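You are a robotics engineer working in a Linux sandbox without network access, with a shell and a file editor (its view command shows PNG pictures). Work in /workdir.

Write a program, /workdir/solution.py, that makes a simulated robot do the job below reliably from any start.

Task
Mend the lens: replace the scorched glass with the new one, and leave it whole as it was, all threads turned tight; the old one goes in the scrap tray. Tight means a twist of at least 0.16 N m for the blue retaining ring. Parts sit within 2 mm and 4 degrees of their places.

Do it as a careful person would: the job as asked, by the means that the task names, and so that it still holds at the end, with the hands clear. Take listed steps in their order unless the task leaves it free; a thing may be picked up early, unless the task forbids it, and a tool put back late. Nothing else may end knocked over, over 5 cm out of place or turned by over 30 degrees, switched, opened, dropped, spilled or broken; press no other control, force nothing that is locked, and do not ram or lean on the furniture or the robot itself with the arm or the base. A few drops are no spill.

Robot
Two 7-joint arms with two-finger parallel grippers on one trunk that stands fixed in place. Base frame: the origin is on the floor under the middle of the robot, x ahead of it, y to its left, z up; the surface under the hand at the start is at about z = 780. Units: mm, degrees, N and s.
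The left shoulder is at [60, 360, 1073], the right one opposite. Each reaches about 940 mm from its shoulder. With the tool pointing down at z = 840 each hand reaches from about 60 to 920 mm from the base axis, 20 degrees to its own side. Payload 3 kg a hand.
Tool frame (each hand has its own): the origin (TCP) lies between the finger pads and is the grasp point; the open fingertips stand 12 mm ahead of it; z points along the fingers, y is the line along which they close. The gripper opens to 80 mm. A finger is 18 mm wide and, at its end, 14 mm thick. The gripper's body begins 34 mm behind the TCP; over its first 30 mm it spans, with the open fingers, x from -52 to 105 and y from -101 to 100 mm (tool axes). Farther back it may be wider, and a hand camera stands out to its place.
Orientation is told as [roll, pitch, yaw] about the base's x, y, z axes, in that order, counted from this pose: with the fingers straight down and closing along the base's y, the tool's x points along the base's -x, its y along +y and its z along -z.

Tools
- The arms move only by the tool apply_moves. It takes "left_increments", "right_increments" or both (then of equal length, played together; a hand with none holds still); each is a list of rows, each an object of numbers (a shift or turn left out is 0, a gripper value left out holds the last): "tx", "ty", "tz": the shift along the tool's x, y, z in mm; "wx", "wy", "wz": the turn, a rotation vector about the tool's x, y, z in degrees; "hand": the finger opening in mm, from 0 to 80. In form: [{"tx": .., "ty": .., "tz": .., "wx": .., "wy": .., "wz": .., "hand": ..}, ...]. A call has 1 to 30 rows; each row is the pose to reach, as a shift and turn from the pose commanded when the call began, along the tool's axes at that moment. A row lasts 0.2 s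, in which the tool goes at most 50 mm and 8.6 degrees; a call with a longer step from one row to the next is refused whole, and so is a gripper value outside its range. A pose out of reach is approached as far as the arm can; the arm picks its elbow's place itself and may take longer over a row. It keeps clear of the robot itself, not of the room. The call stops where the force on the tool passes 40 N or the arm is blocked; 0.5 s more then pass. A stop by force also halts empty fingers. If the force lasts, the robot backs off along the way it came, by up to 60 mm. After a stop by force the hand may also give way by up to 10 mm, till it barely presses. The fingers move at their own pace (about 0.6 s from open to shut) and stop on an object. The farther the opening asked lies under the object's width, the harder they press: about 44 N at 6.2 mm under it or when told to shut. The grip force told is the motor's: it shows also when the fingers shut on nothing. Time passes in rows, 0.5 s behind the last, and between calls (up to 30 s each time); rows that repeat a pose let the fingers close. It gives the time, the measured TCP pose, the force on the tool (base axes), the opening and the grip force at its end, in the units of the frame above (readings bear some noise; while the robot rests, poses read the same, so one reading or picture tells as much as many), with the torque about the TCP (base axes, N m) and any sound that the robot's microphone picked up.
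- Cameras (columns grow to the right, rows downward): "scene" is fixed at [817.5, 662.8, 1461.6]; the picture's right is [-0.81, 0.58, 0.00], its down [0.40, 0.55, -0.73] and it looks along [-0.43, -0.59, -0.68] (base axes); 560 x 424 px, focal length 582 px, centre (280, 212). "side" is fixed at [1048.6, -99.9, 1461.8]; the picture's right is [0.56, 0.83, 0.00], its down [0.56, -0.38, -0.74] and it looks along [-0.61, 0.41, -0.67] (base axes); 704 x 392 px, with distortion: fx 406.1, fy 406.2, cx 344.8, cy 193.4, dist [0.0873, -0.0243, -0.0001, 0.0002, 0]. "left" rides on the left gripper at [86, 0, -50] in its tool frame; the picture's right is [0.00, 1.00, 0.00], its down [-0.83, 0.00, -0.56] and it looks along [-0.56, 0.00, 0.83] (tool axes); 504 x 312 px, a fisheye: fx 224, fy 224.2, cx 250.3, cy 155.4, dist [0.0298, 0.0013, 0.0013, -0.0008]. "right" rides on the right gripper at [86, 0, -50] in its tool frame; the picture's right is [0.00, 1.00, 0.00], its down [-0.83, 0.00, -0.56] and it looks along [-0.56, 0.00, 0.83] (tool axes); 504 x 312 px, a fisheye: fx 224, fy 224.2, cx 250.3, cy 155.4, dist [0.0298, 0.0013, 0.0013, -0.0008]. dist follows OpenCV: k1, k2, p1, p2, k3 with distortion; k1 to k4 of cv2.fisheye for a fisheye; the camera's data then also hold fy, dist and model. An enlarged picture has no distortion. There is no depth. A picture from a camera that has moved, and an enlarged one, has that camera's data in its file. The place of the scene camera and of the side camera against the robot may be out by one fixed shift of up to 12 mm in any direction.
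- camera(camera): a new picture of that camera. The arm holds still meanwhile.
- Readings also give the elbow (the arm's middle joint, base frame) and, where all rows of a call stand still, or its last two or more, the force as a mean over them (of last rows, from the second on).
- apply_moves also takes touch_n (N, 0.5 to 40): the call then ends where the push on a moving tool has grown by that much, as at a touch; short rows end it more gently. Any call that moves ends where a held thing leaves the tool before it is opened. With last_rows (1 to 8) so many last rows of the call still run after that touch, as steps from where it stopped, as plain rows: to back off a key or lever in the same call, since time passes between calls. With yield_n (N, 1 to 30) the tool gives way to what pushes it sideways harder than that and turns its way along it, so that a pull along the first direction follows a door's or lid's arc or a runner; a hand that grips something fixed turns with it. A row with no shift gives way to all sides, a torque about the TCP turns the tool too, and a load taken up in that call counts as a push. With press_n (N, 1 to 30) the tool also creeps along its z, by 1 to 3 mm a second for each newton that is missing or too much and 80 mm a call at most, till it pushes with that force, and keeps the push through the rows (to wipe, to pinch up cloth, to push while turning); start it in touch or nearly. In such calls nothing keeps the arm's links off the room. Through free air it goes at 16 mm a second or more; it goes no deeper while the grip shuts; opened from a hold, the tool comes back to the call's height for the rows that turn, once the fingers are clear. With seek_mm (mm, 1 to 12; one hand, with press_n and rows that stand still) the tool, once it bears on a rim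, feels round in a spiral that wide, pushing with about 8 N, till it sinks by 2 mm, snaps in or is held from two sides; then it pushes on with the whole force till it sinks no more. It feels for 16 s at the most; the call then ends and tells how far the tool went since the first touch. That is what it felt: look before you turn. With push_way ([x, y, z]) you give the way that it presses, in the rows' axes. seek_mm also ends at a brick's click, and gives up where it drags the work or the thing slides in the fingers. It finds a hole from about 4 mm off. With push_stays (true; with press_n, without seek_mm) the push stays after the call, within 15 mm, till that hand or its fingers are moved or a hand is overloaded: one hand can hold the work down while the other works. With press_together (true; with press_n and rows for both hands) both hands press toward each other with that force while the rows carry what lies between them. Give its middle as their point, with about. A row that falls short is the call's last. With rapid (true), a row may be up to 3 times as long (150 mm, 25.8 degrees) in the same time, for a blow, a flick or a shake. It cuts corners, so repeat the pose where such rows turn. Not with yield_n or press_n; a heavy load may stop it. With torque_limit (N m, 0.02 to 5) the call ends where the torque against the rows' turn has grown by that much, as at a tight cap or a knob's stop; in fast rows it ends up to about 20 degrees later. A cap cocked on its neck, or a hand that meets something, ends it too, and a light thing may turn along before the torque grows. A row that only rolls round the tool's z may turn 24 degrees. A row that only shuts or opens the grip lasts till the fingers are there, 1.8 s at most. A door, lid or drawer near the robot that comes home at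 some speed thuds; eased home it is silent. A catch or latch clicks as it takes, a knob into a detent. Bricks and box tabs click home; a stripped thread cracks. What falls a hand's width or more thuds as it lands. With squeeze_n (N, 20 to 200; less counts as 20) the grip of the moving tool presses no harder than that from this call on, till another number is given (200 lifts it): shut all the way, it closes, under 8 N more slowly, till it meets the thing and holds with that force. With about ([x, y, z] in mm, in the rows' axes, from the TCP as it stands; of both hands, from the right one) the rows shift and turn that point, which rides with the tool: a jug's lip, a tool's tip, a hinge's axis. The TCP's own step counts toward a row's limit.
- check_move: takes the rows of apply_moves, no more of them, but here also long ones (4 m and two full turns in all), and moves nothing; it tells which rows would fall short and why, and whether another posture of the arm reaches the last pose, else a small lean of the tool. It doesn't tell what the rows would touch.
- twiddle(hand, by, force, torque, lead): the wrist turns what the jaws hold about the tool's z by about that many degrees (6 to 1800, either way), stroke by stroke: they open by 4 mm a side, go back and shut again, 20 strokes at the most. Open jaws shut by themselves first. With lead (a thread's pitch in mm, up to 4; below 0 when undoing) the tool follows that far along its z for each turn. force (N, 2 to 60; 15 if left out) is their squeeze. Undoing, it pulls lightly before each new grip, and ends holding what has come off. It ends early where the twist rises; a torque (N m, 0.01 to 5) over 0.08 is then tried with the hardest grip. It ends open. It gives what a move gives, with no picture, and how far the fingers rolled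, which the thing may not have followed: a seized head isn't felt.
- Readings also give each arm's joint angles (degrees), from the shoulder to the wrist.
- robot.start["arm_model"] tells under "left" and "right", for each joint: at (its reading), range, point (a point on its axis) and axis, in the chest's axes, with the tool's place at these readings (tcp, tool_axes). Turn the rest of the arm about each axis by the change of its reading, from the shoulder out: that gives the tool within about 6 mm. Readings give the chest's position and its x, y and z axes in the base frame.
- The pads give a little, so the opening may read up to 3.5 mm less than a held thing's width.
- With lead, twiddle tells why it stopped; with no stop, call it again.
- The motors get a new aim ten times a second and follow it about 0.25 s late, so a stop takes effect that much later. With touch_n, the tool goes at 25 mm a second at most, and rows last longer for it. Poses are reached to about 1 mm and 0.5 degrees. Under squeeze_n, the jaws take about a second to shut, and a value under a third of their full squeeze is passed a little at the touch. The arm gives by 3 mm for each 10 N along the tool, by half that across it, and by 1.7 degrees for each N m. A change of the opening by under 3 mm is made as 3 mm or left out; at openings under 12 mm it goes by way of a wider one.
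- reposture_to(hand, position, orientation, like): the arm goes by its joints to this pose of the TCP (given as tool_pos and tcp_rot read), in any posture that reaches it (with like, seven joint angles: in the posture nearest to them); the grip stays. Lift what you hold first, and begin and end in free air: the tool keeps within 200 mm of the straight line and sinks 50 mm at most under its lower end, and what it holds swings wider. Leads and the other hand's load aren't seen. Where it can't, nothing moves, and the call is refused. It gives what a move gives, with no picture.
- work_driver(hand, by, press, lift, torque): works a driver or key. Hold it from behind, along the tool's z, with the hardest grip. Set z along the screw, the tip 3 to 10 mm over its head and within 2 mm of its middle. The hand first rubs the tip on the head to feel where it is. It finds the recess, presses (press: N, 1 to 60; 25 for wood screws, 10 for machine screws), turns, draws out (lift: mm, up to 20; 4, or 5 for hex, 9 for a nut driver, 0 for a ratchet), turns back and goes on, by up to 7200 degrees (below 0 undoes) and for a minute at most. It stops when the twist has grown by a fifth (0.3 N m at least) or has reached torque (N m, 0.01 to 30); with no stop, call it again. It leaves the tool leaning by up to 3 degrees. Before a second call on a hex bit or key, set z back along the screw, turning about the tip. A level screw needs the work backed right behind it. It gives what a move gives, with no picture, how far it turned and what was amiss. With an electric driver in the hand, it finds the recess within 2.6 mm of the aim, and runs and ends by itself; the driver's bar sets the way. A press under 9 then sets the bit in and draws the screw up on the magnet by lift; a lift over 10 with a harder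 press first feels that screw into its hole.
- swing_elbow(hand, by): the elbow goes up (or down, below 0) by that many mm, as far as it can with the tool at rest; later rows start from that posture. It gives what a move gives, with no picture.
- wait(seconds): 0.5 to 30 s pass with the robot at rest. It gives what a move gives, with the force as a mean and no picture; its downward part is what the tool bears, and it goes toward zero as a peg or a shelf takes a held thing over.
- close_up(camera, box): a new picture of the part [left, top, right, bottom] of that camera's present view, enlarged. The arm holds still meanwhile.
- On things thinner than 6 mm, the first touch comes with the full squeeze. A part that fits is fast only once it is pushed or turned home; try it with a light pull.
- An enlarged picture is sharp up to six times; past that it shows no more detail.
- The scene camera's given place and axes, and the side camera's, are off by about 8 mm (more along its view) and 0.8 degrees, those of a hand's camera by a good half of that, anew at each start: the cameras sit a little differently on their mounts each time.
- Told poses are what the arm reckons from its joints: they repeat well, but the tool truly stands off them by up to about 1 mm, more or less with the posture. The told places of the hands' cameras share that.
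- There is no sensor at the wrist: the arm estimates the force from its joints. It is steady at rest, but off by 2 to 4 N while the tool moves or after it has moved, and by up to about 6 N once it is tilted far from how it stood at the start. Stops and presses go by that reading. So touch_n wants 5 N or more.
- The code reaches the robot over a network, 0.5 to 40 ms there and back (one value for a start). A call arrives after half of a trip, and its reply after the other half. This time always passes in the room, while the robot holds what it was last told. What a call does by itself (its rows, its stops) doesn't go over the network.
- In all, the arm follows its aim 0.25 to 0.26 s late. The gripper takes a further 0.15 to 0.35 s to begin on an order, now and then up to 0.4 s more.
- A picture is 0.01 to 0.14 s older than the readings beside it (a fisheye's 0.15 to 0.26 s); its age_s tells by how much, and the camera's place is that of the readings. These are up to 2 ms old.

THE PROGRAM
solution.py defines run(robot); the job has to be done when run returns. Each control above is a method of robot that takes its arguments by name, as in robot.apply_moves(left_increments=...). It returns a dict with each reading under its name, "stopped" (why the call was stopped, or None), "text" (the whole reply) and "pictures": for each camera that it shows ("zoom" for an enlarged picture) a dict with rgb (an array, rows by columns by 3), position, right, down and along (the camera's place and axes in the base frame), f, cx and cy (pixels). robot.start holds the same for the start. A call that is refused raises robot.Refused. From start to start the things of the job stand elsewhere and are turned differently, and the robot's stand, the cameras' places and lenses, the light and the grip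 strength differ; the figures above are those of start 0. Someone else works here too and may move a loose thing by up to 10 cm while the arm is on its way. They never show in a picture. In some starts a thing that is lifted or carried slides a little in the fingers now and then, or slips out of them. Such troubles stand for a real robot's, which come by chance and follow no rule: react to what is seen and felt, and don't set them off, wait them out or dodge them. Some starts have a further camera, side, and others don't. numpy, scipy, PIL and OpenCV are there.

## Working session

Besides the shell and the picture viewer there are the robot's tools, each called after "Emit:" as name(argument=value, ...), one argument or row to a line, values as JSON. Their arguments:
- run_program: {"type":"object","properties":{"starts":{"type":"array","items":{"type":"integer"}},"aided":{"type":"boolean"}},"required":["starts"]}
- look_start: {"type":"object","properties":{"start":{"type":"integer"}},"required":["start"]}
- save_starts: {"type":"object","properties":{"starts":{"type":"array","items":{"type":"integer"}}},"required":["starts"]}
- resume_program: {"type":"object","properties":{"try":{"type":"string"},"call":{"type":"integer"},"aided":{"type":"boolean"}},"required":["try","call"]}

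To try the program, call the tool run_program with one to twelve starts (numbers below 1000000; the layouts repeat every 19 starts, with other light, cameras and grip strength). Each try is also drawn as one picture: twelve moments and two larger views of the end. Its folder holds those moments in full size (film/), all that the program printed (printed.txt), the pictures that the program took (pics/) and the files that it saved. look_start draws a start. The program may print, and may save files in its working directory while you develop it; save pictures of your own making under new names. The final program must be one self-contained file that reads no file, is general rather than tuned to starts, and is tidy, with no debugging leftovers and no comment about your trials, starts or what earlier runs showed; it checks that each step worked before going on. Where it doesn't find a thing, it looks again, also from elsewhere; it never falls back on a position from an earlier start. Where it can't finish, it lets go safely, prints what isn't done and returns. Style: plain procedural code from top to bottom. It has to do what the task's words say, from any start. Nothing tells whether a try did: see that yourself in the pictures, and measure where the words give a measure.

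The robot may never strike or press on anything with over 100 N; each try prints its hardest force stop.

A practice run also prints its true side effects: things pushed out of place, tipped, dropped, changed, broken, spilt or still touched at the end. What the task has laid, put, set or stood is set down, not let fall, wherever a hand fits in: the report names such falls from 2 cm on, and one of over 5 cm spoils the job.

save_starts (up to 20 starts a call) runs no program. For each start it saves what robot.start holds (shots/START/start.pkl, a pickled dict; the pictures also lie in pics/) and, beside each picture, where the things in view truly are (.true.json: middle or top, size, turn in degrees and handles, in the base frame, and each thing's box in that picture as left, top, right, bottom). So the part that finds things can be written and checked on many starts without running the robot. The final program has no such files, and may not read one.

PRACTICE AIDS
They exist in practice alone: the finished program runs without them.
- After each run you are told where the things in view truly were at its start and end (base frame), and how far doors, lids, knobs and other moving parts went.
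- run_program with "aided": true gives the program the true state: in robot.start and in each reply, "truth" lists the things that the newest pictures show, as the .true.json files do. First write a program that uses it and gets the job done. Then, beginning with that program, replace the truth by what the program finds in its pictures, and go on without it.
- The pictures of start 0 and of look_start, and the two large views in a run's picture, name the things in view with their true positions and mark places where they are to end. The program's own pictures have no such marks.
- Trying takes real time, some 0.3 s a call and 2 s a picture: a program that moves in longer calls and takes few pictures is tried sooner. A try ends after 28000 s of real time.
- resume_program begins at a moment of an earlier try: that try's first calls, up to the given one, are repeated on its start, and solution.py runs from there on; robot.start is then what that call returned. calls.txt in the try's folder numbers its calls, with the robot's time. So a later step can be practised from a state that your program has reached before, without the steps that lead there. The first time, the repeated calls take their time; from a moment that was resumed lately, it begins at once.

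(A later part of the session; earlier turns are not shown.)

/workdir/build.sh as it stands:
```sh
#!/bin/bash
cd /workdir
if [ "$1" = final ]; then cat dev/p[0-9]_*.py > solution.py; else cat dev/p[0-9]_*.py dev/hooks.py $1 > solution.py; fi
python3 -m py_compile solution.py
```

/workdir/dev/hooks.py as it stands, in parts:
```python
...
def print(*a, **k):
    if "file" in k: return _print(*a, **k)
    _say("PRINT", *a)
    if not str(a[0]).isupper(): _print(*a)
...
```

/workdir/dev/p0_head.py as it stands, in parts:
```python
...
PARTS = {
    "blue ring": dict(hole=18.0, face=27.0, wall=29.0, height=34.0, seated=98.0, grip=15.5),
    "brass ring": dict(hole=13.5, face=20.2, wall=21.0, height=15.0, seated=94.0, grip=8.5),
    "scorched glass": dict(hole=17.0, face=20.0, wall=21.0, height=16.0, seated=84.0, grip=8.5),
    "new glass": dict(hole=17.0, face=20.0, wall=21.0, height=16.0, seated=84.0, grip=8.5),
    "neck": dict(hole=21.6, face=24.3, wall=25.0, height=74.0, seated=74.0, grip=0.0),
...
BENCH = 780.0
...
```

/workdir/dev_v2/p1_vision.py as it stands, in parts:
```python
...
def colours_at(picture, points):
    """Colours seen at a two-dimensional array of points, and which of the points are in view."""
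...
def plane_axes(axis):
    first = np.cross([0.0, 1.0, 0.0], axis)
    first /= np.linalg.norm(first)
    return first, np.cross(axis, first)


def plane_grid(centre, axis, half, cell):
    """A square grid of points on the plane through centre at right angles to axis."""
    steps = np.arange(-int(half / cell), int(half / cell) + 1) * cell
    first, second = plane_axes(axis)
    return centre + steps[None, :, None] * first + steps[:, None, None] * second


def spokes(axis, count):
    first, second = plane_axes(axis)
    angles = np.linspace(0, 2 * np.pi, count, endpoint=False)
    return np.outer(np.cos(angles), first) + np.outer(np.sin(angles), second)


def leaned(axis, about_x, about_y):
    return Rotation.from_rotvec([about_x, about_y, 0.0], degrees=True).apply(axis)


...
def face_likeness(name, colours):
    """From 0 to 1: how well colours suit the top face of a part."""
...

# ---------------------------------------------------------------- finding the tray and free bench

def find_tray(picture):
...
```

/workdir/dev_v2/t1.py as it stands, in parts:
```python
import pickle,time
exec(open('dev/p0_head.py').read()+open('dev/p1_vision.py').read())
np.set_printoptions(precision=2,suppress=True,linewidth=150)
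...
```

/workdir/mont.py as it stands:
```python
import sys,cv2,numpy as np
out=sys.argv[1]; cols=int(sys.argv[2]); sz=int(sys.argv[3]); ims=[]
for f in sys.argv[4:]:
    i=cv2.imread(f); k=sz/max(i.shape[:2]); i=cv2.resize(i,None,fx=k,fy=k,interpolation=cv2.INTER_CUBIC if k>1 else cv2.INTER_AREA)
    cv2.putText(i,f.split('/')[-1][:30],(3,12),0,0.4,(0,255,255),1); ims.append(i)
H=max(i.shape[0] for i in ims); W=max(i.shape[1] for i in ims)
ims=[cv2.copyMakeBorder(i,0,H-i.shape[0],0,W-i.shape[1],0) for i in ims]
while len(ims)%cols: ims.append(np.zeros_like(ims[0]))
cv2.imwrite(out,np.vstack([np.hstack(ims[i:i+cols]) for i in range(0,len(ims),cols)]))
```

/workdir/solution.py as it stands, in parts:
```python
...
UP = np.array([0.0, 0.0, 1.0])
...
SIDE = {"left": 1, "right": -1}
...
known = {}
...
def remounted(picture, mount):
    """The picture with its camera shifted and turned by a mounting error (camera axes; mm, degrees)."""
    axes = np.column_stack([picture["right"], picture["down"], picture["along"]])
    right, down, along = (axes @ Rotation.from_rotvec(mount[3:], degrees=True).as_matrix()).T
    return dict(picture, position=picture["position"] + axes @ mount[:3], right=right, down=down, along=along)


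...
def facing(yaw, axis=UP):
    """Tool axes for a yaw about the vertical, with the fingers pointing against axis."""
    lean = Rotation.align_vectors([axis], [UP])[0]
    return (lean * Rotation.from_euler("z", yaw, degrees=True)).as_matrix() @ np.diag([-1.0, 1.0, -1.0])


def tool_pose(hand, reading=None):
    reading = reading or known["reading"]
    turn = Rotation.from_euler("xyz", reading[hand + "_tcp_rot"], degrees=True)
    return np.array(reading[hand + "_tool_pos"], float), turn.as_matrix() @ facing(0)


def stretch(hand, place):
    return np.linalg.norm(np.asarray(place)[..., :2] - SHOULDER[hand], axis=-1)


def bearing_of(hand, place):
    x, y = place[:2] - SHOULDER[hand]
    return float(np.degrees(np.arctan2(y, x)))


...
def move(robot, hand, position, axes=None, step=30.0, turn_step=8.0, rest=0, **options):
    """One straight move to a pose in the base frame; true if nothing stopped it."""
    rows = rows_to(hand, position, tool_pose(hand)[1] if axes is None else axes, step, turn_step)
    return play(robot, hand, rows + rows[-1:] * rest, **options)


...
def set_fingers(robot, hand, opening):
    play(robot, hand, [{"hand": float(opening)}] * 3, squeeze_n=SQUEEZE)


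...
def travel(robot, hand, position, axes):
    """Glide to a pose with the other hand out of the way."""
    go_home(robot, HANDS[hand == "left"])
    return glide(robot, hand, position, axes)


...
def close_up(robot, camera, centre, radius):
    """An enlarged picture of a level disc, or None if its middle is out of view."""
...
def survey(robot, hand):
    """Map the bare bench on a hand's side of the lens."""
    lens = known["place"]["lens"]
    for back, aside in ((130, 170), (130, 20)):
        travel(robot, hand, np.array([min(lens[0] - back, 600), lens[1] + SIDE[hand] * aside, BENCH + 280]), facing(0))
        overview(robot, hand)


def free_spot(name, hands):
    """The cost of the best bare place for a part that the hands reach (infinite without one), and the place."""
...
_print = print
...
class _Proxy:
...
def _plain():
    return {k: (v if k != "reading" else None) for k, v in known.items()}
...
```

View /tmp/a.png

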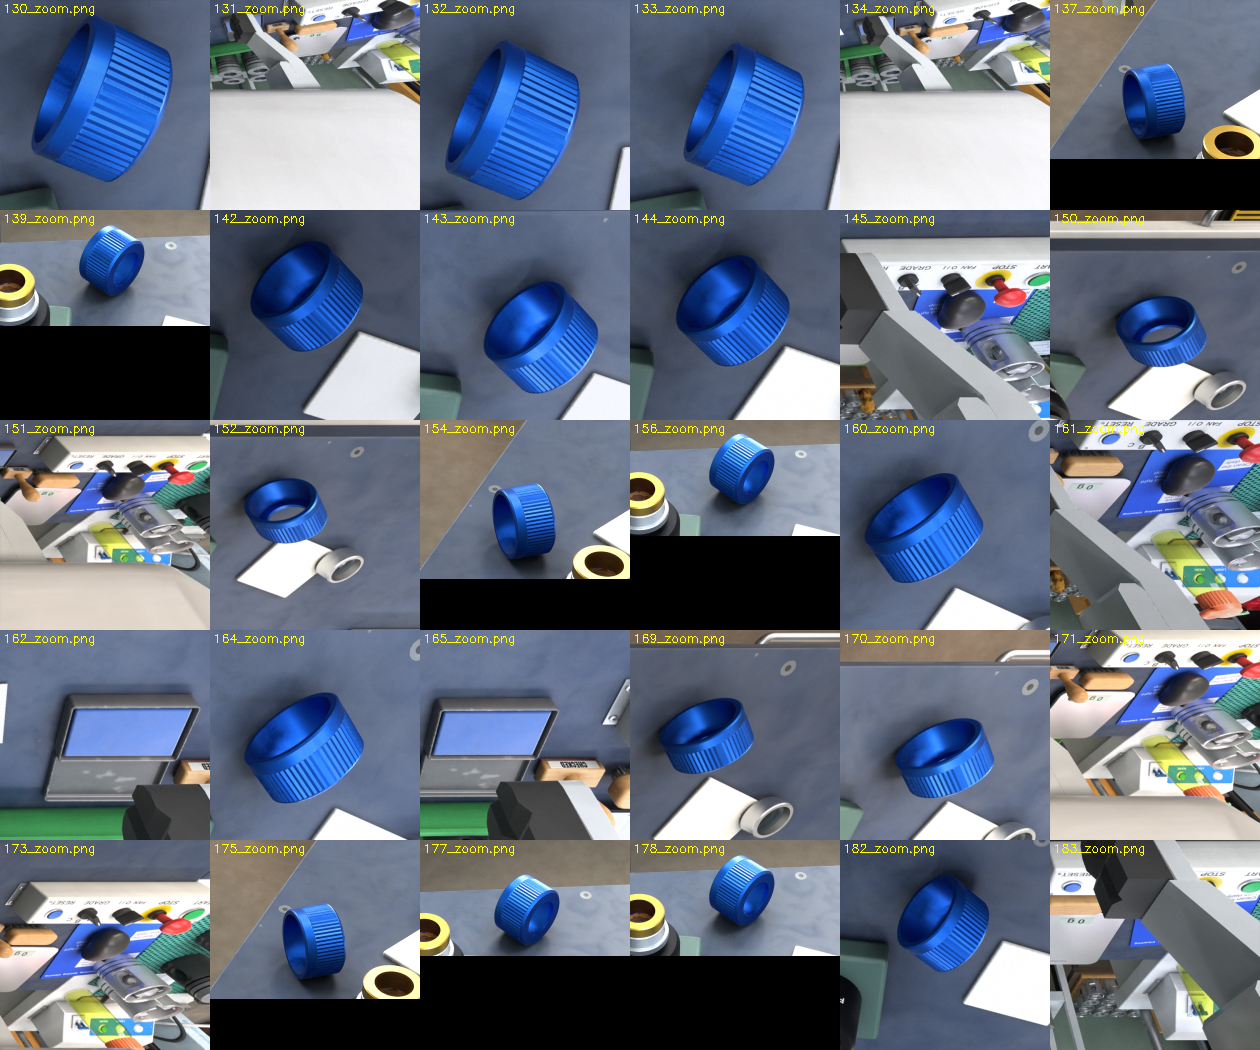

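```bash
cd /workdir && grep -n 'EVENT' -B4 -A9 runs/018_start30/log.txt | cut -c1-200 | sed 's/stopped in row/sir/' | head -70; python3 -c "
import pickle
s=pickle.load(open('shots/0/start.pkl','rb'))
for h in ('left','right'):
    m=s['arm_model'][h]
    print(h, m.keys() if hasattr(m,'keys') else type(m))
    js=m['joints'] if 'joints' in m else m
    print(js)
"
```

```text
293-194    . apply l  t332 [613.1, 264.2, 816.2] [0.0, 0.2, -5.1] F [-0.5, 1.1, -1.7] Mz -0.11 gap 40.3 28.6  
294-194   < pick_up left brass ring True 
295-194   > fit_in_lens left brass ring
296-194    > seat left brass ring
297:195     EVENT [] sir 4 (left hand): the held thing left the tool; the commanded pose is now the measured one
298-195     . apply l  t333 [612.4, 264.1, 866.6] [0.0, 0.0, -5.1] F [0.0, 0.7, -0.3] Mz -0.16 gap 11.5 0.0 sir 4 (left hand): the held thing left the tool; the commanded pose is now the me
299-195    < seat left brass ring False 
300-195   < fit_in_lens left brass ring False 
301-196   . apply l  t334 [612.3, 264.1, 934.4] [0.0, 0.0, -5.1] F [-0.1, 0.3, 0.1] Mz 0.03 gap 0.0 22.3  
302-197   . apply l  t336 [612.0, 264.2, 935.1] [0.0, 0.0, -5.1] F [0.1, -0.1, 0.1] Mz 0.0 gap 79.8 0.0  
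303-197   > search brass ring left
304-199    < measure brass ring fit([616.72 269.14 794.14] tilt [-0.22  0.07] s0.99) 0.4s
305-199    < spot left brass ring True 0.7s
306-199   < search brass ring left True 
--
325-211    . apply l  t350 [616.2, 268.9, 817.5] [0.2, -0.2, -4.0] F [0.7, -0.2, -0.2] Mz -0.12 gap 40.3 29.1  
326-211   < pick_up left brass ring True 
327-211   > fit_in_lens left brass ring
328-211    > seat left brass ring
329:212     EVENT [] sir 4 (left hand): the held thing left the tool; the commanded pose is now the measured one
330-212     . apply l  t351 [616.1, 269.0, 856.9] [0.2, -0.3, -4.0] F [-1.3, -0.1, 0.3] Mz -0.15 gap 0.0 22.3 sir 4 (left hand): the held thing left the tool; the commanded pose is now the 
331-212    < seat left brass ring False 
332-212   < fit_in_lens left brass ring False 
333-213   . apply l  t353 [616.0, 269.2, 934.8] [0.2, -0.2, -4.0] F [-0.2, -0.2, 1.4] Mz -0.08 gap 0.0 21.9  
334-214   . apply l  t355 [615.9, 269.2, 934.8] [0.2, -0.2, -4.0] F [-0.3, -0.2, 1.4] Mz -0.09 gap 79.5 0.0  
335-214   > search brass ring left
336-216    < measure brass ring fit([611.37 278.04 793.65] tilt [-0.22  0.07] s0.99) 0.4s
337-216    < spot left brass ring True 0.7s
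338-216   < search brass ring left True 
--
358-228   < pick_up left brass ring True 
359-228   > fit_in_lens left brass ring
360-228    > seat left brass ring
361-229     . apply l  t370 [610.1, 279.1, 894.5] [-0.3, 0.1, -13.6] F [-0.6, -0.6, -1.9] Mz -0.05 gap 41.2 29.2  
362:230     EVENT ['heard: thud'] sir 5 (left hand): the held thing left the tool; the commanded pose is now the measured one
363-230     . apply l  t372 [627.0, 214.9, 894.1] [-0.2, -0.2, -17.2] F [-0.6, 0.9, 0.1] Mz 0.14 gap 31.1 0.0 sir 5 (left hand): the held thing left the tool; the commanded pose is now the 
364-230    < seat left brass ring False 
365-230   < fit_in_lens left brass ring False 
366-231   . apply l  t373 [627.1, 214.9, 934.8] [-0.3, -0.3, -17.1] F [-0.9, -0.4, -0.3] Mz 0.21 gap 0.0 22.9  
367-232   . apply l  t375 [627.1, 215.0, 935.4] [-0.3, -0.3, -17.1] F [-0.5, 0.1, 0.2] Mz 0.2 gap 79.8 0.0  
368-232   > search brass ring left
369-234    < measure brass ring fit([621.65 253.23 793.75] tilt [-0.17  0.17] s0.99) 0.4s
370-234    < spot left brass ring True 0.7s
371-234   < search brass ring left True 
left dict_keys(['at', 'range', 'point', 'axis', 'slides', 'tcp', 'tool_axes'])
{'at': [0.57, -45.91, -2.33, 149.52, -1.72, 76.23, -0.66], 'range': [[-164.0, 164.0], [-99.0, 99.0], [-164.0, 164.0], [6.0, 174.0], [-164.0, 164.0], [-33.0, 179.0], [-209.0, 119.0]], 'point': [[60.0, 360.0, 0.0], [60.0, 360.0, 0.0], [-167.0, 362.3, 219.9], [-109.6, 365.0, 279.1], [283.0, 371.9, 268.8], [283.0, 371.9, 268.8], [371.2, 372.9, 162.0]], 'axis': [[0.0, 0.0, -1.0], [0.0099, 1.0, 0.0], [0.7183, -0.0071, -0.6957], [-0.0183, 0.9994, -0.0292], [-0.9718, -0.0109, 0.2355], [-0.0113, 0.9999, 0.0], [-0.0025, 0.0, 1.0]], 'slides': [False, False, False, False, False, False, False], 'tcp': [371.5, 372.9, 62.0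], 'tool_axes': [[-1.0, 0.0002, -0.0025], [0.0002, 1.0, 0.0], [0.0025, 0.0, -1.0]]}
right dict_keys(['at', 'range', 'point', 'axis', 'slides', 'tcp', 'tool_axes'])
{'at': [29.09, 15.13, 4.75, 103.15, -1.28, 61.73, 34.25], 'range': [[-164.0, 164.0], [-99.0, 99.0], [-164.0, 164.0], [6.0, 174.0], [-164.0, 164.0], [-33.0, 179.0], [-209.0, 119.0]], 'point': [[60.0, -360.0, 0.0], [60.0, -360.0, 0.0], [132.1, -319.9, 305.0], [198.1, -275.4, 283.6], [510.8, -64.2, 174.7], [510.8, -64.2, 174.7], [583.5, -14.4, 67.7]], 'axis': [[0.0, 0.0, 1.0], [-0.4862, 0.8739, 0.0], [0.2281, 0.1269, 0.9653], [-0.5543, 0.832, 0.0216], [0.7276, 0.497, -0.4729], [-0.5632, 0.8263, 0.0019], [-0.0004, 0.002, -1.0]], 'slides': [False, False, False, False, False, False, False], 'tcp': [583.5, -14.2, -32.3], 'tool_axes': [[-1.0, -0.0005, 0.0004], [-0.0005, 1.0, 0.002], [-0.0004, 0.002, -1.0]]}
```

```bash
cd /workdir && cat dev/e8.py; grep -v '\. apply' runs/020_start47/log.txt | sed -n '/ 20[0-9] /,/ 22[0-9] /p' | cut -c1-180 | head -30
```

```text
def run(robot):
    h = "right"
    robot.start = dict(robot.start, pictures={h: robot.camera(camera=h)["pictures"][h]})
    known.update(reading=robot.start, mount={h: np.array([-2.587981580001534, 0.19407495838070274, -0.23706774947590784, 0.49087461055335796, -0.29362384392025337, -0.19879774083222107])}, place={"lens": np.array([735.8, -52.5, 874.])}, held=None, stack=["neck", "new glass", "brass ring"])
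    c = np.array([735.8, -52.5, 874.])
    axes = facing(24.5)
    def see(tag):
        move(robot, h, c + 50 * UP, axes, 10, rest=1)
        fit = look_closely(robot, h, "brass ring", 8)
        _print(tag, fit["centre"] - c, fit["axis"][:2] * 57.3)
    see("first")
    for tag, way in (("x+", (1, 0)), ("x-", (-1, 0)), ("y+", (0, 1)), ("y-", (0, -1)), ("x+", (1, 0)), ("x-", (-1, 0))):
        move(robot, h, c + 4 * UP, axes, 8, rest=1)
        set_fingers(robot, h, 0)
        play(robot, h, [{"tx": way[0] * k * .5, "ty": way[1] * k * .5} for k in range(1, 16)], touch_n=6)
        _print("   ", known["reading"][h + "_tool_pos"], known["reading"][h + "_contact_force"], bool(known["reading"]["stopped"]))
        set_fingers(robot, h, 64)
        see(tag)
```

```bash
cd /workdir && cp -r dev dev_v3 && cat > mkresume.py <<'EOF'
"""usage: mkresume.py known.pkl experiment.py  -> builds solution.py with restore(robot) available"""
import sys, pickle, base64, zlib, subprocess, numpy as np
k = pickle.load(open(sys.argv[1], "rb"))
def plain(v):
    if isinstance(v, np.ndarray): return ("arr", v.tolist(), str(v.dtype))
    if isinstance(v, dict): return {a: plain(b) for a, b in v.items()}
    return v
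blob = base64.b64encode(zlib.compress(pickle.dumps(plain(k), 2))).decode()
src = '''
import base64 as _b64, zlib as _zlib
def _unplain(v):
    if isinstance(v, tuple) and v and v[0] == "arr": return np.array(v[1], v[2])
    if isinstance(v, dict): return {a: _unplain(b) for a, b in v.items()}
    return v
def restore(robot):
    known.update(_unplain(_pickle.loads(_zlib.decompress(_b64.b64decode("%s")))))
    pictures = {}
    start = robot.wait(seconds=0.5)
    for camera in ("left", "right", "scene", "side"):
        try: pictures[camera] = robot.camera(camera=camera)["pictures"][camera]
        except Exception: pass
    robot.start = dict(start, pictures=pictures)
    known["reading"] = start
def keep(tag, picture):
    _pickle.dump({a: b for a, b in picture.items() if a != "smooth"}, open("k_%%s.pkl" %% tag, "wb"))
    cv2.imwrite("k_%%s.png" %% tag, picture["rgb"][..., ::-1])
def truth(robot, word):
    r = robot.camera(camera="scene")
    return [t for t in r.get("truth", []) if word in t["name"]]
''' % blob
src += open(sys.argv[2]).read()
src += '''
def run(robot):
    robot = _Proxy(robot)
    try:
        restore(robot)
        experiment(robot)
    finally: _pickle.dump(_plain(), open("known_end.pkl", "wb"))
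'''
open("/tmp/e_resume.py", "w").write(src)
subprocess.check_call(["./build.sh", "/tmp/e_resume.py"])
EOF
cat > dev/e9.py <<'EOF'
def pitched(yaw, pitch):
    return facing(yaw) @ Rotation.from_euler("y", pitch, degrees=True).as_matrix()
def views(robot, h, tag, middle):
    for i, (wrist, height) in enumerate(((0, 110), (-90, 110), (-180, 110), (60, 110))):
        yaw = bearing_of(h, middle) + SIDE[h] * wrist
        axes = facing(yaw)
        travel(robot, h, middle + height * UP - 55 * axes[:, 0] * (stretch(h, middle - 55 * axes[:, 0]) < 790), axes)
        keep("%s_%d" % (tag, i), remounted(robot.camera(camera=h)["pictures"][h], known["mount"][h]))
        p = close_up(robot, h, middle, 55)
        if p: keep("%s_z%d" % (tag, i), p)
    _print(tag, truth(robot, tag))
def experiment(robot):
    h = "left"
    _print(known["place"], known["stack"], truth(robot, "blue"))
    views(robot, h, "blue", np.array([681., 182, 809]))
    # clearance of the leaned hand over bare bench
    survey(robot, h)
    cost, place = free_spot("blue ring", [h])
    _print(place)
    set_fingers(robot, h, 42)
    for wrist, pitch in ((-180, 0), (-180, 45), (-180, 55), (-180, 65), (0, -25), (0, -35)):
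        axes = pitched(bearing_of(h, place) + SIDE[h] * wrist, pitch)
        ok = travel(robot, h, place + 160 * UP, axes)
        s = move(robot, h, place + 45 * UP, axes, 5, touch_n=6) and move(robot, h, place + 5 * UP, axes, 2, touch_n=6)
        _print(wrist, pitch, ok, s, tool_pose(h)[0] - place, known["reading"][h + "_contact_force"], known["reading"][h + "_moment"], known["reading"][h + "_joint angles"])
        keep("lean_%d" % pitch, robot.camera(camera="scene")["pictures"]["scene"])
        move(robot, h, place + 160 * UP, axes, 15)
EOF
python3 mkresume.py runs/020_start41/known_102.pkl dev/e9.py
```

```text
(no output)
```

Emit:
resume_program(
  try="020_start41",
  call=102,
  aided=true,
)

```text
start 41: the program ran to its end; ended at 289 s after 67 calls; force stops 0; side effects: none; picture: runs/021_start41/film.png
truly, at the start (base frame, mm): lens barrel middle [771.0, 82.0, 817.0], turned -100.0 degrees; new glass middle [771.0, 298.0, 791.0], turned 102.0 degrees; brass pressure ring middle [771.0, 82.0, 866.0], turned -100.0 degrees; blue retaining ring middle [771.0, 82.0, 861.0], turned -100.0 degrees; scorched glass middle [771.0, 82.0, 856.0], turned -100.0 degrees; lens scrap top [710.0, -70.0, 784.0], turned -90.0 degrees; scrap tray middle [710.0, -70.0, 792.0], turned -90.0 degrees; white optics pad middle [781.0, 247.0, 782.0], turned -113.0 degrees
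truly, at the end (base frame, mm): lens barrel middle [771.0, 82.0, 817.0], turned -100.0 degrees; new glass middle [771.0, 298.0, 791.0], turned 102.0 degrees; brass pressure ring middle [770.0, 82.0, 866.0], turned -100.0 degrees; blue retaining ring middle [678.0, 185.0, 808.0], turned 132.0 degrees; scorched glass middle [770.0, 82.0, 856.0], turned -100.0 degrees; lens scrap top [710.0, -70.0, 784.0], turned -90.0 degrees; white optics pad middle [781.0, 247.0, 782.0], turned -113.0 degrees; keyboard drawer middle [758.0, 380.0, 650.0], slid to 0.0 (shut 0.0, open 240.0); blue reset button middle [938.0, 419.0, 826.0], slid to -0.0 (shut 0.0, open 2.0); grade dial middle [935.0, 478.0, 834.0], turned to -45.0 degrees (shut -45.0, open 45.0); ink pad middle [1000.0, 260.0, 788.0], turned -90.0 degrees; white lot card middle [955.0, 90.0, 781.0], turned -87.0 degrees; extractor switch middle [935.0, 542.0, 834.0], turned to 40.0 degrees (shut -40.0, open 40.0); rubber stamp middle [1030.0, 359.0, 819.0], turned -90.0 degrees; scrap tray middle [710.0, -70.0, 792.0], turned -90.0 degrees; small cleaning brush middle [1040.0, 450.0, 797.0], turned -90.0 degrees
truly, parts that move: keyboard drawer slides from 0 (shut) to 240 (open) mm: 0 at the start, 0 to 0 on the way, 0 at the end; blue reset button slides from 0 (shut) to 2 (open) mm: -0 at the start, -0 to -0 on the way, -0 at the end; grade dial turns from -45 (shut) to 45 (open) degrees: -45 at the start, -45 to -45 on the way, -45 at the end; extractor switch turns from -40 (shut) to 40 (open) degrees: 40 at the start, 40 to 40 on the way, 40 at the end
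{'lens': array([770.55,  81.22, 878.63]), 'new glass': array([763.5, 304.5, 798. ]), 'tray': array([701., -70., 784.]), 'blue ring': array([770.55,  81.22, 878.  ])} ['neck', 'scorched glass', 'brass ring'] [{'name': 'blue retaining ring', 'centre': [681.0, 182.0, 809.0], 'size': [58.0, 58.0, 34.0], 'yaw': 132.0, 'tilt': 90, 'foot_top_z': [778.0, 840.0]}, {'name': 'blue reset button', 'centre': [938.0, 419.0, 826.0], 'handles': [[938.0, 419.0, 830.0]], 'moves': 'slides', 'axis': [0.0, 0.0, -1.0], 'now': -0.0, 'shut_open': [0.0, 2.0]}]
blue [{'name': 'blue retaining ring', 'centre': [681.0, 182.0, 809.0], 'size': [58.0, 58.0, 34.0], 'yaw': 132.0, 'tilt': 90, 'foot_top_z': [778.0, 840.0]}, {'name': 'blue reset button', 'centre': [938.0, 419.0, 826.0], 'handles': [[938.0, 419.0, 830.0]], 'moves': 'slides', 'axis': [0.0, 0.0, -1.0], 'now': -0.0, 'shut_open': [0.0, 2.0]}]
[674. 288. 780.]
-180 0 True False [ 0.9 -0.8 20.1] [0.8, -0.2, 1.2] [-0.14, 0.1, 0.03] [-7.1, 36.5, 13.8, 111.0, -13.6, 33.9, -171.8]
-180 45 True True [ 1.2 -0.4 51.6] [-0.9, 0.3, 0.5] [0.12, 0.02, 0.13] [8.4, 36.4, -2.0, 132.0, -1.1, -32.5, -178.1]
-180 55 True True [  1.8   0.5 151.5] [-0.6, 0.0, 0.8] [0.15, 0.08, -0.08] [6.5, 23.7, 0.1, 137.7, 0.1, -32.8, -180.1]
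-180 65 False True [  3.4  -0.3 150.8] [-0.3, -0.2, 0.0] [0.09, -0.05, -0.05] [6.7, 23.9, 0.0, 137.4, 0.1, -32.8, -180.0]
0 -25 True False [ 0.   0.1 15.2] [0.1, 0.3, 0.9] [0.02, 0.05, -0.03] [62.8, 55.3, -52.5, 116.2, 98.1, 29.5, -64.0]
0 -35 True False [ 0.2  0.7 15.4] [-0.3, -0.1, 2.0] [0.15, 0.01, 0.08] [64.6, 56.9, -53.0, 116.8, 121.1, 27.1, -82.6]
```

```bash
cd /workdir && python3 mont.py /tmp/a.png 4 330 runs/021_start41/k_blue_?.png runs/021_start41/k_blue_z?.png runs/021_start41/k_lean_{0,45,-25,-35}.png
```

```text
(no output)
```

View /tmp/a.png

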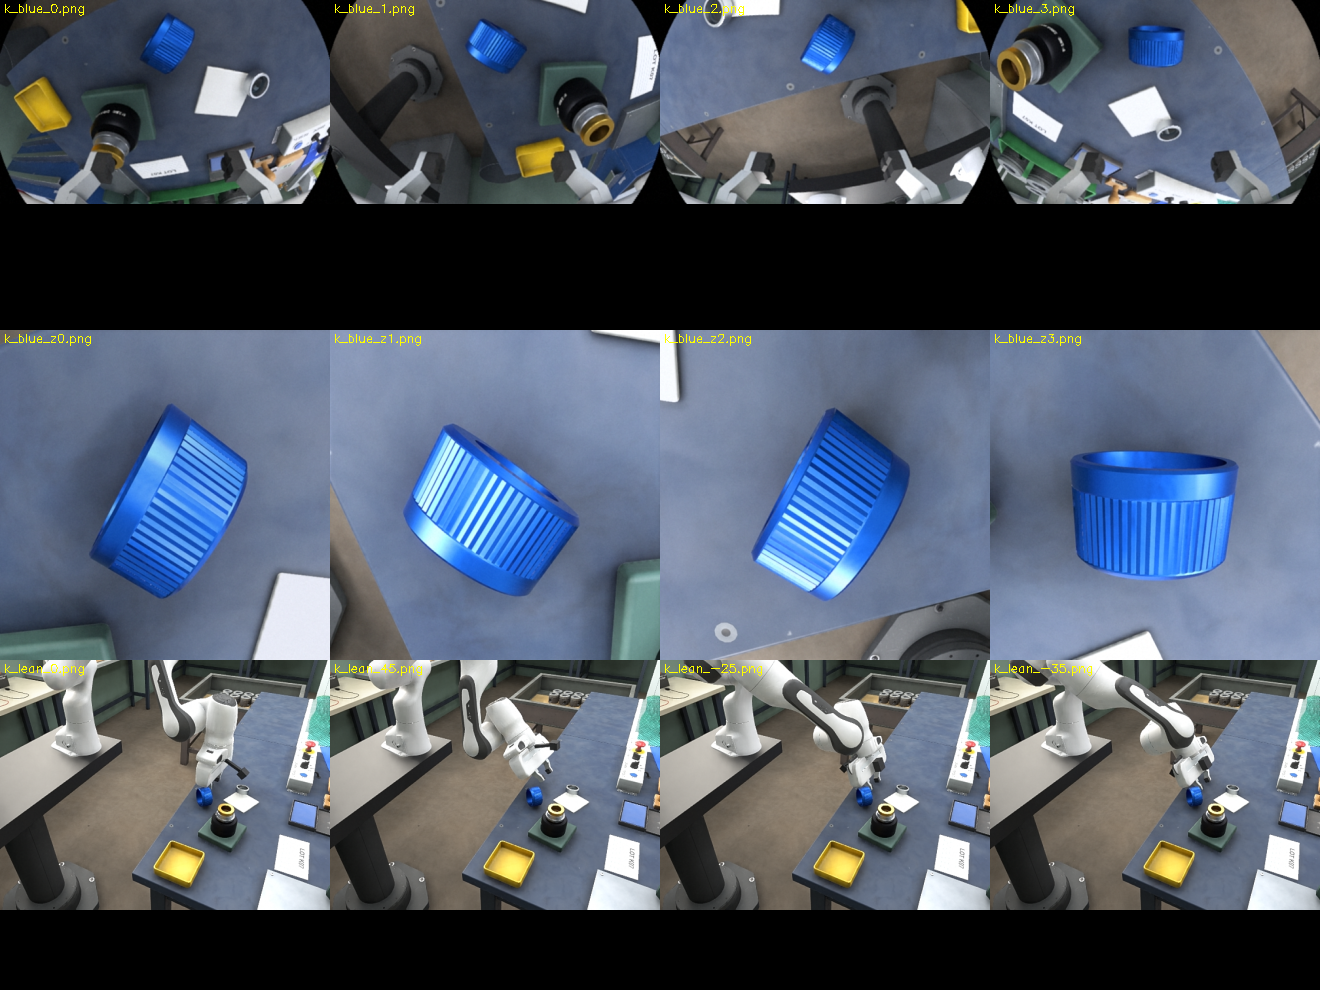

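```bash
cd /workdir && python3 - <<'EOF'
import re
s=open('dev/p1_vision.py').read()
s=s.replace('''def leaned(axis, about_x, about_y):
    return Rotation.from_rotvec([about_x, about_y, 0.0], degrees=True).apply(axis)
''','''def leaned(axis, *angles):
    return Rotation.from_rotvec(np.dot(angles, plane_axes(axis)), degrees=True).apply(axis)
''')
s=s.replace('''# ---------------------------------------------------------------- finding the tray and free bench
''','''def fit_outline(origin, outline, name):
    """The pose, on its side or on its head, in which a part best casts an outline on a level plane."""
    part, ways = PARTS[name], spokes(UP, 36)
    fits = []
    for axis in [-UP, *spokes(UP, 180)[:90]]:
        rims = np.vstack([end * part["height"] * axis + part["wall"] * spokes(axis, 48) for end in (-0.5, 0.5)])
        middle = np.r_[outline.mean(0)[:2], BENCH - rims[:, 2].min()]
        for _ in range(4):
            rays = middle + rims - origin
            cast = origin + rays * (outline[0, 2] - origin[2]) / rays[:, 2:]
            misses = (outline @ ways.T).max(0) - (cast @ ways.T).max(0)
            middle += 2 * misses @ ways / len(ways)
        fits.append(dict(middle=middle, axis=axis, miss=misses.std() + abs(misses.mean()) / 3))
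    return min(fits, key=lambda fit: fit["miss"])


def find_tumbled(picture, name, centre, span, cell):
    """The patches of a part's colour round centre that have its outline, the best fit first."""
    part = PARTS[name]
    grid = plane_grid(np.r_[centre[:2], BENCH + part["wall"]], UP, span, cell)
    colours, visible = colours_at(picture, grid)
    patches = (visible & (face_likeness(name, colours) > 0.95)).astype(np.uint8)
    patches = cv2.morphologyEx(patches, cv2.MORPH_OPEN, np.ones((3, 3), np.uint8))
    fits = [fit_outline(picture["position"], grid[contour[:, 0, 1], contour[:, 0, 0]], name)
            for contour in cv2.findContours(patches, cv2.RETR_EXTERNAL, cv2.CHAIN_APPROX_SIMPLE)[0]
            if 0.9 < cv2.minEnclosingCircle(contour)[1] * cell / part["wall"] < 1.8]
    return sorted((fit for fit in fits if fit["miss"] < 20.5), key=lambda fit: fit["miss"])


# ---------------------------------------------------------------- finding the tray and free bench
''')
open('dev/p1_vision.py','w').write(s)
EOF
cat > dev/t7.py <<'EOF'
import sys, pickle, glob, time
exec("".join(open(f).read() for f in sorted(glob.glob("/workdir/dev/p[0-3]_*.py"))))
np.set_printoptions(precision=1, suppress=True)
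name = sys.argv[1]; centre = np.array([float(v) for v in sys.argv[2].split(",")])
for f in sys.argv[3:]:
    p = pickle.load(open(f, "rb")); t = time.time()
    fits = find_tumbled(p, name, centre, *((70, 0.5) if "_z" in f else (300, 1.0)))
    print(f.split("/")[-1], "%.1fs" % (time.time() - t), [(x["middle"], int(np.degrees(np.arctan2(x["axis"][1], x["axis"][0]))) if x["axis"][2] == 0 else "head", round(float(x["miss"]), 2)) for x in fits[:3]])
EOF
python3 dev/t7.py "blue ring" 681,182,809 runs/021_start41/k_blue*.pkl; python3 dev/t7.py "new glass" 681,182,809 runs/021_start41/k_blue_?.pkl;  python3 dev/t7.py "brass ring" 681,182,809 runs/021_start41/k_blue_?.pkl
```

```text
k_blue_0.pkl 0.1s [(array([680.2, 181.3, 809. ]), 42, 0.99), (array([ 885.4, -122.2,  797. ]), 'head', 19.75)]
k_blue_1.pkl 0.1s [(array([679.7, 181.8, 809. ]), 42, 0.86)]
k_blue_2.pkl 0.1s [(array([680.8, 181.2, 809. ]), 42, 0.87)]
k_blue_3.pkl 0.1s [(array([680.1, 180.6, 809. ]), 42, 0.91)]
k_blue_z0.pkl 0.0s [(array([680.3, 181.4, 809. ]), 42, 0.69)]
k_blue_z1.pkl 0.0s [(array([680.1, 181.6, 809. ]), 42, 0.71)]
k_blue_z2.pkl 0.0s [(array([682.8, 180.4, 809. ]), 42, 3.03)]
k_blue_z3.pkl 0.0s [(array([679.8, 180.8, 809. ]), 42, 0.66)]
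k_blue_0.pkl 0.1s [(array([962. , -17.3, 788. ]), 'head', 5.36), (array([850. ,  46.2, 788. ]), 'head', 5.43), (array([924. , 364.9, 788. ]), 'head', 5.56)]
k_blue_1.pkl 0.1s [(array([774.9, 208.4, 801. ]), 74, 3.0), (array([818.5,  20.5, 788. ]), 'head', 7.97)]
k_blue_2.pkl 0.2s [(array([709. , 181.6, 801. ]), 28, 2.64), (array([563.9,  -0.8, 801. ]), 154, 3.8), (array([405.9, -80.4, 788. ]), 'head', 5.72)]
k_blue_3.pkl 0.1s [(array([970.3, 221.6, 788. ]), 'head', 4.1), (array([725.5, 478. , 788. ]), 'head', 4.86), (array([545.1, 484.8, 788. ]), 'head', 5.4)]
k_blue_0.pkl 0.0s []
k_blue_1.pkl 0.0s []
k_blue_2.pkl 0.1s [(array([745.6, 241.8, 801. ]), 156, 1.14)]
k_blue_3.pkl 0.0s []
```

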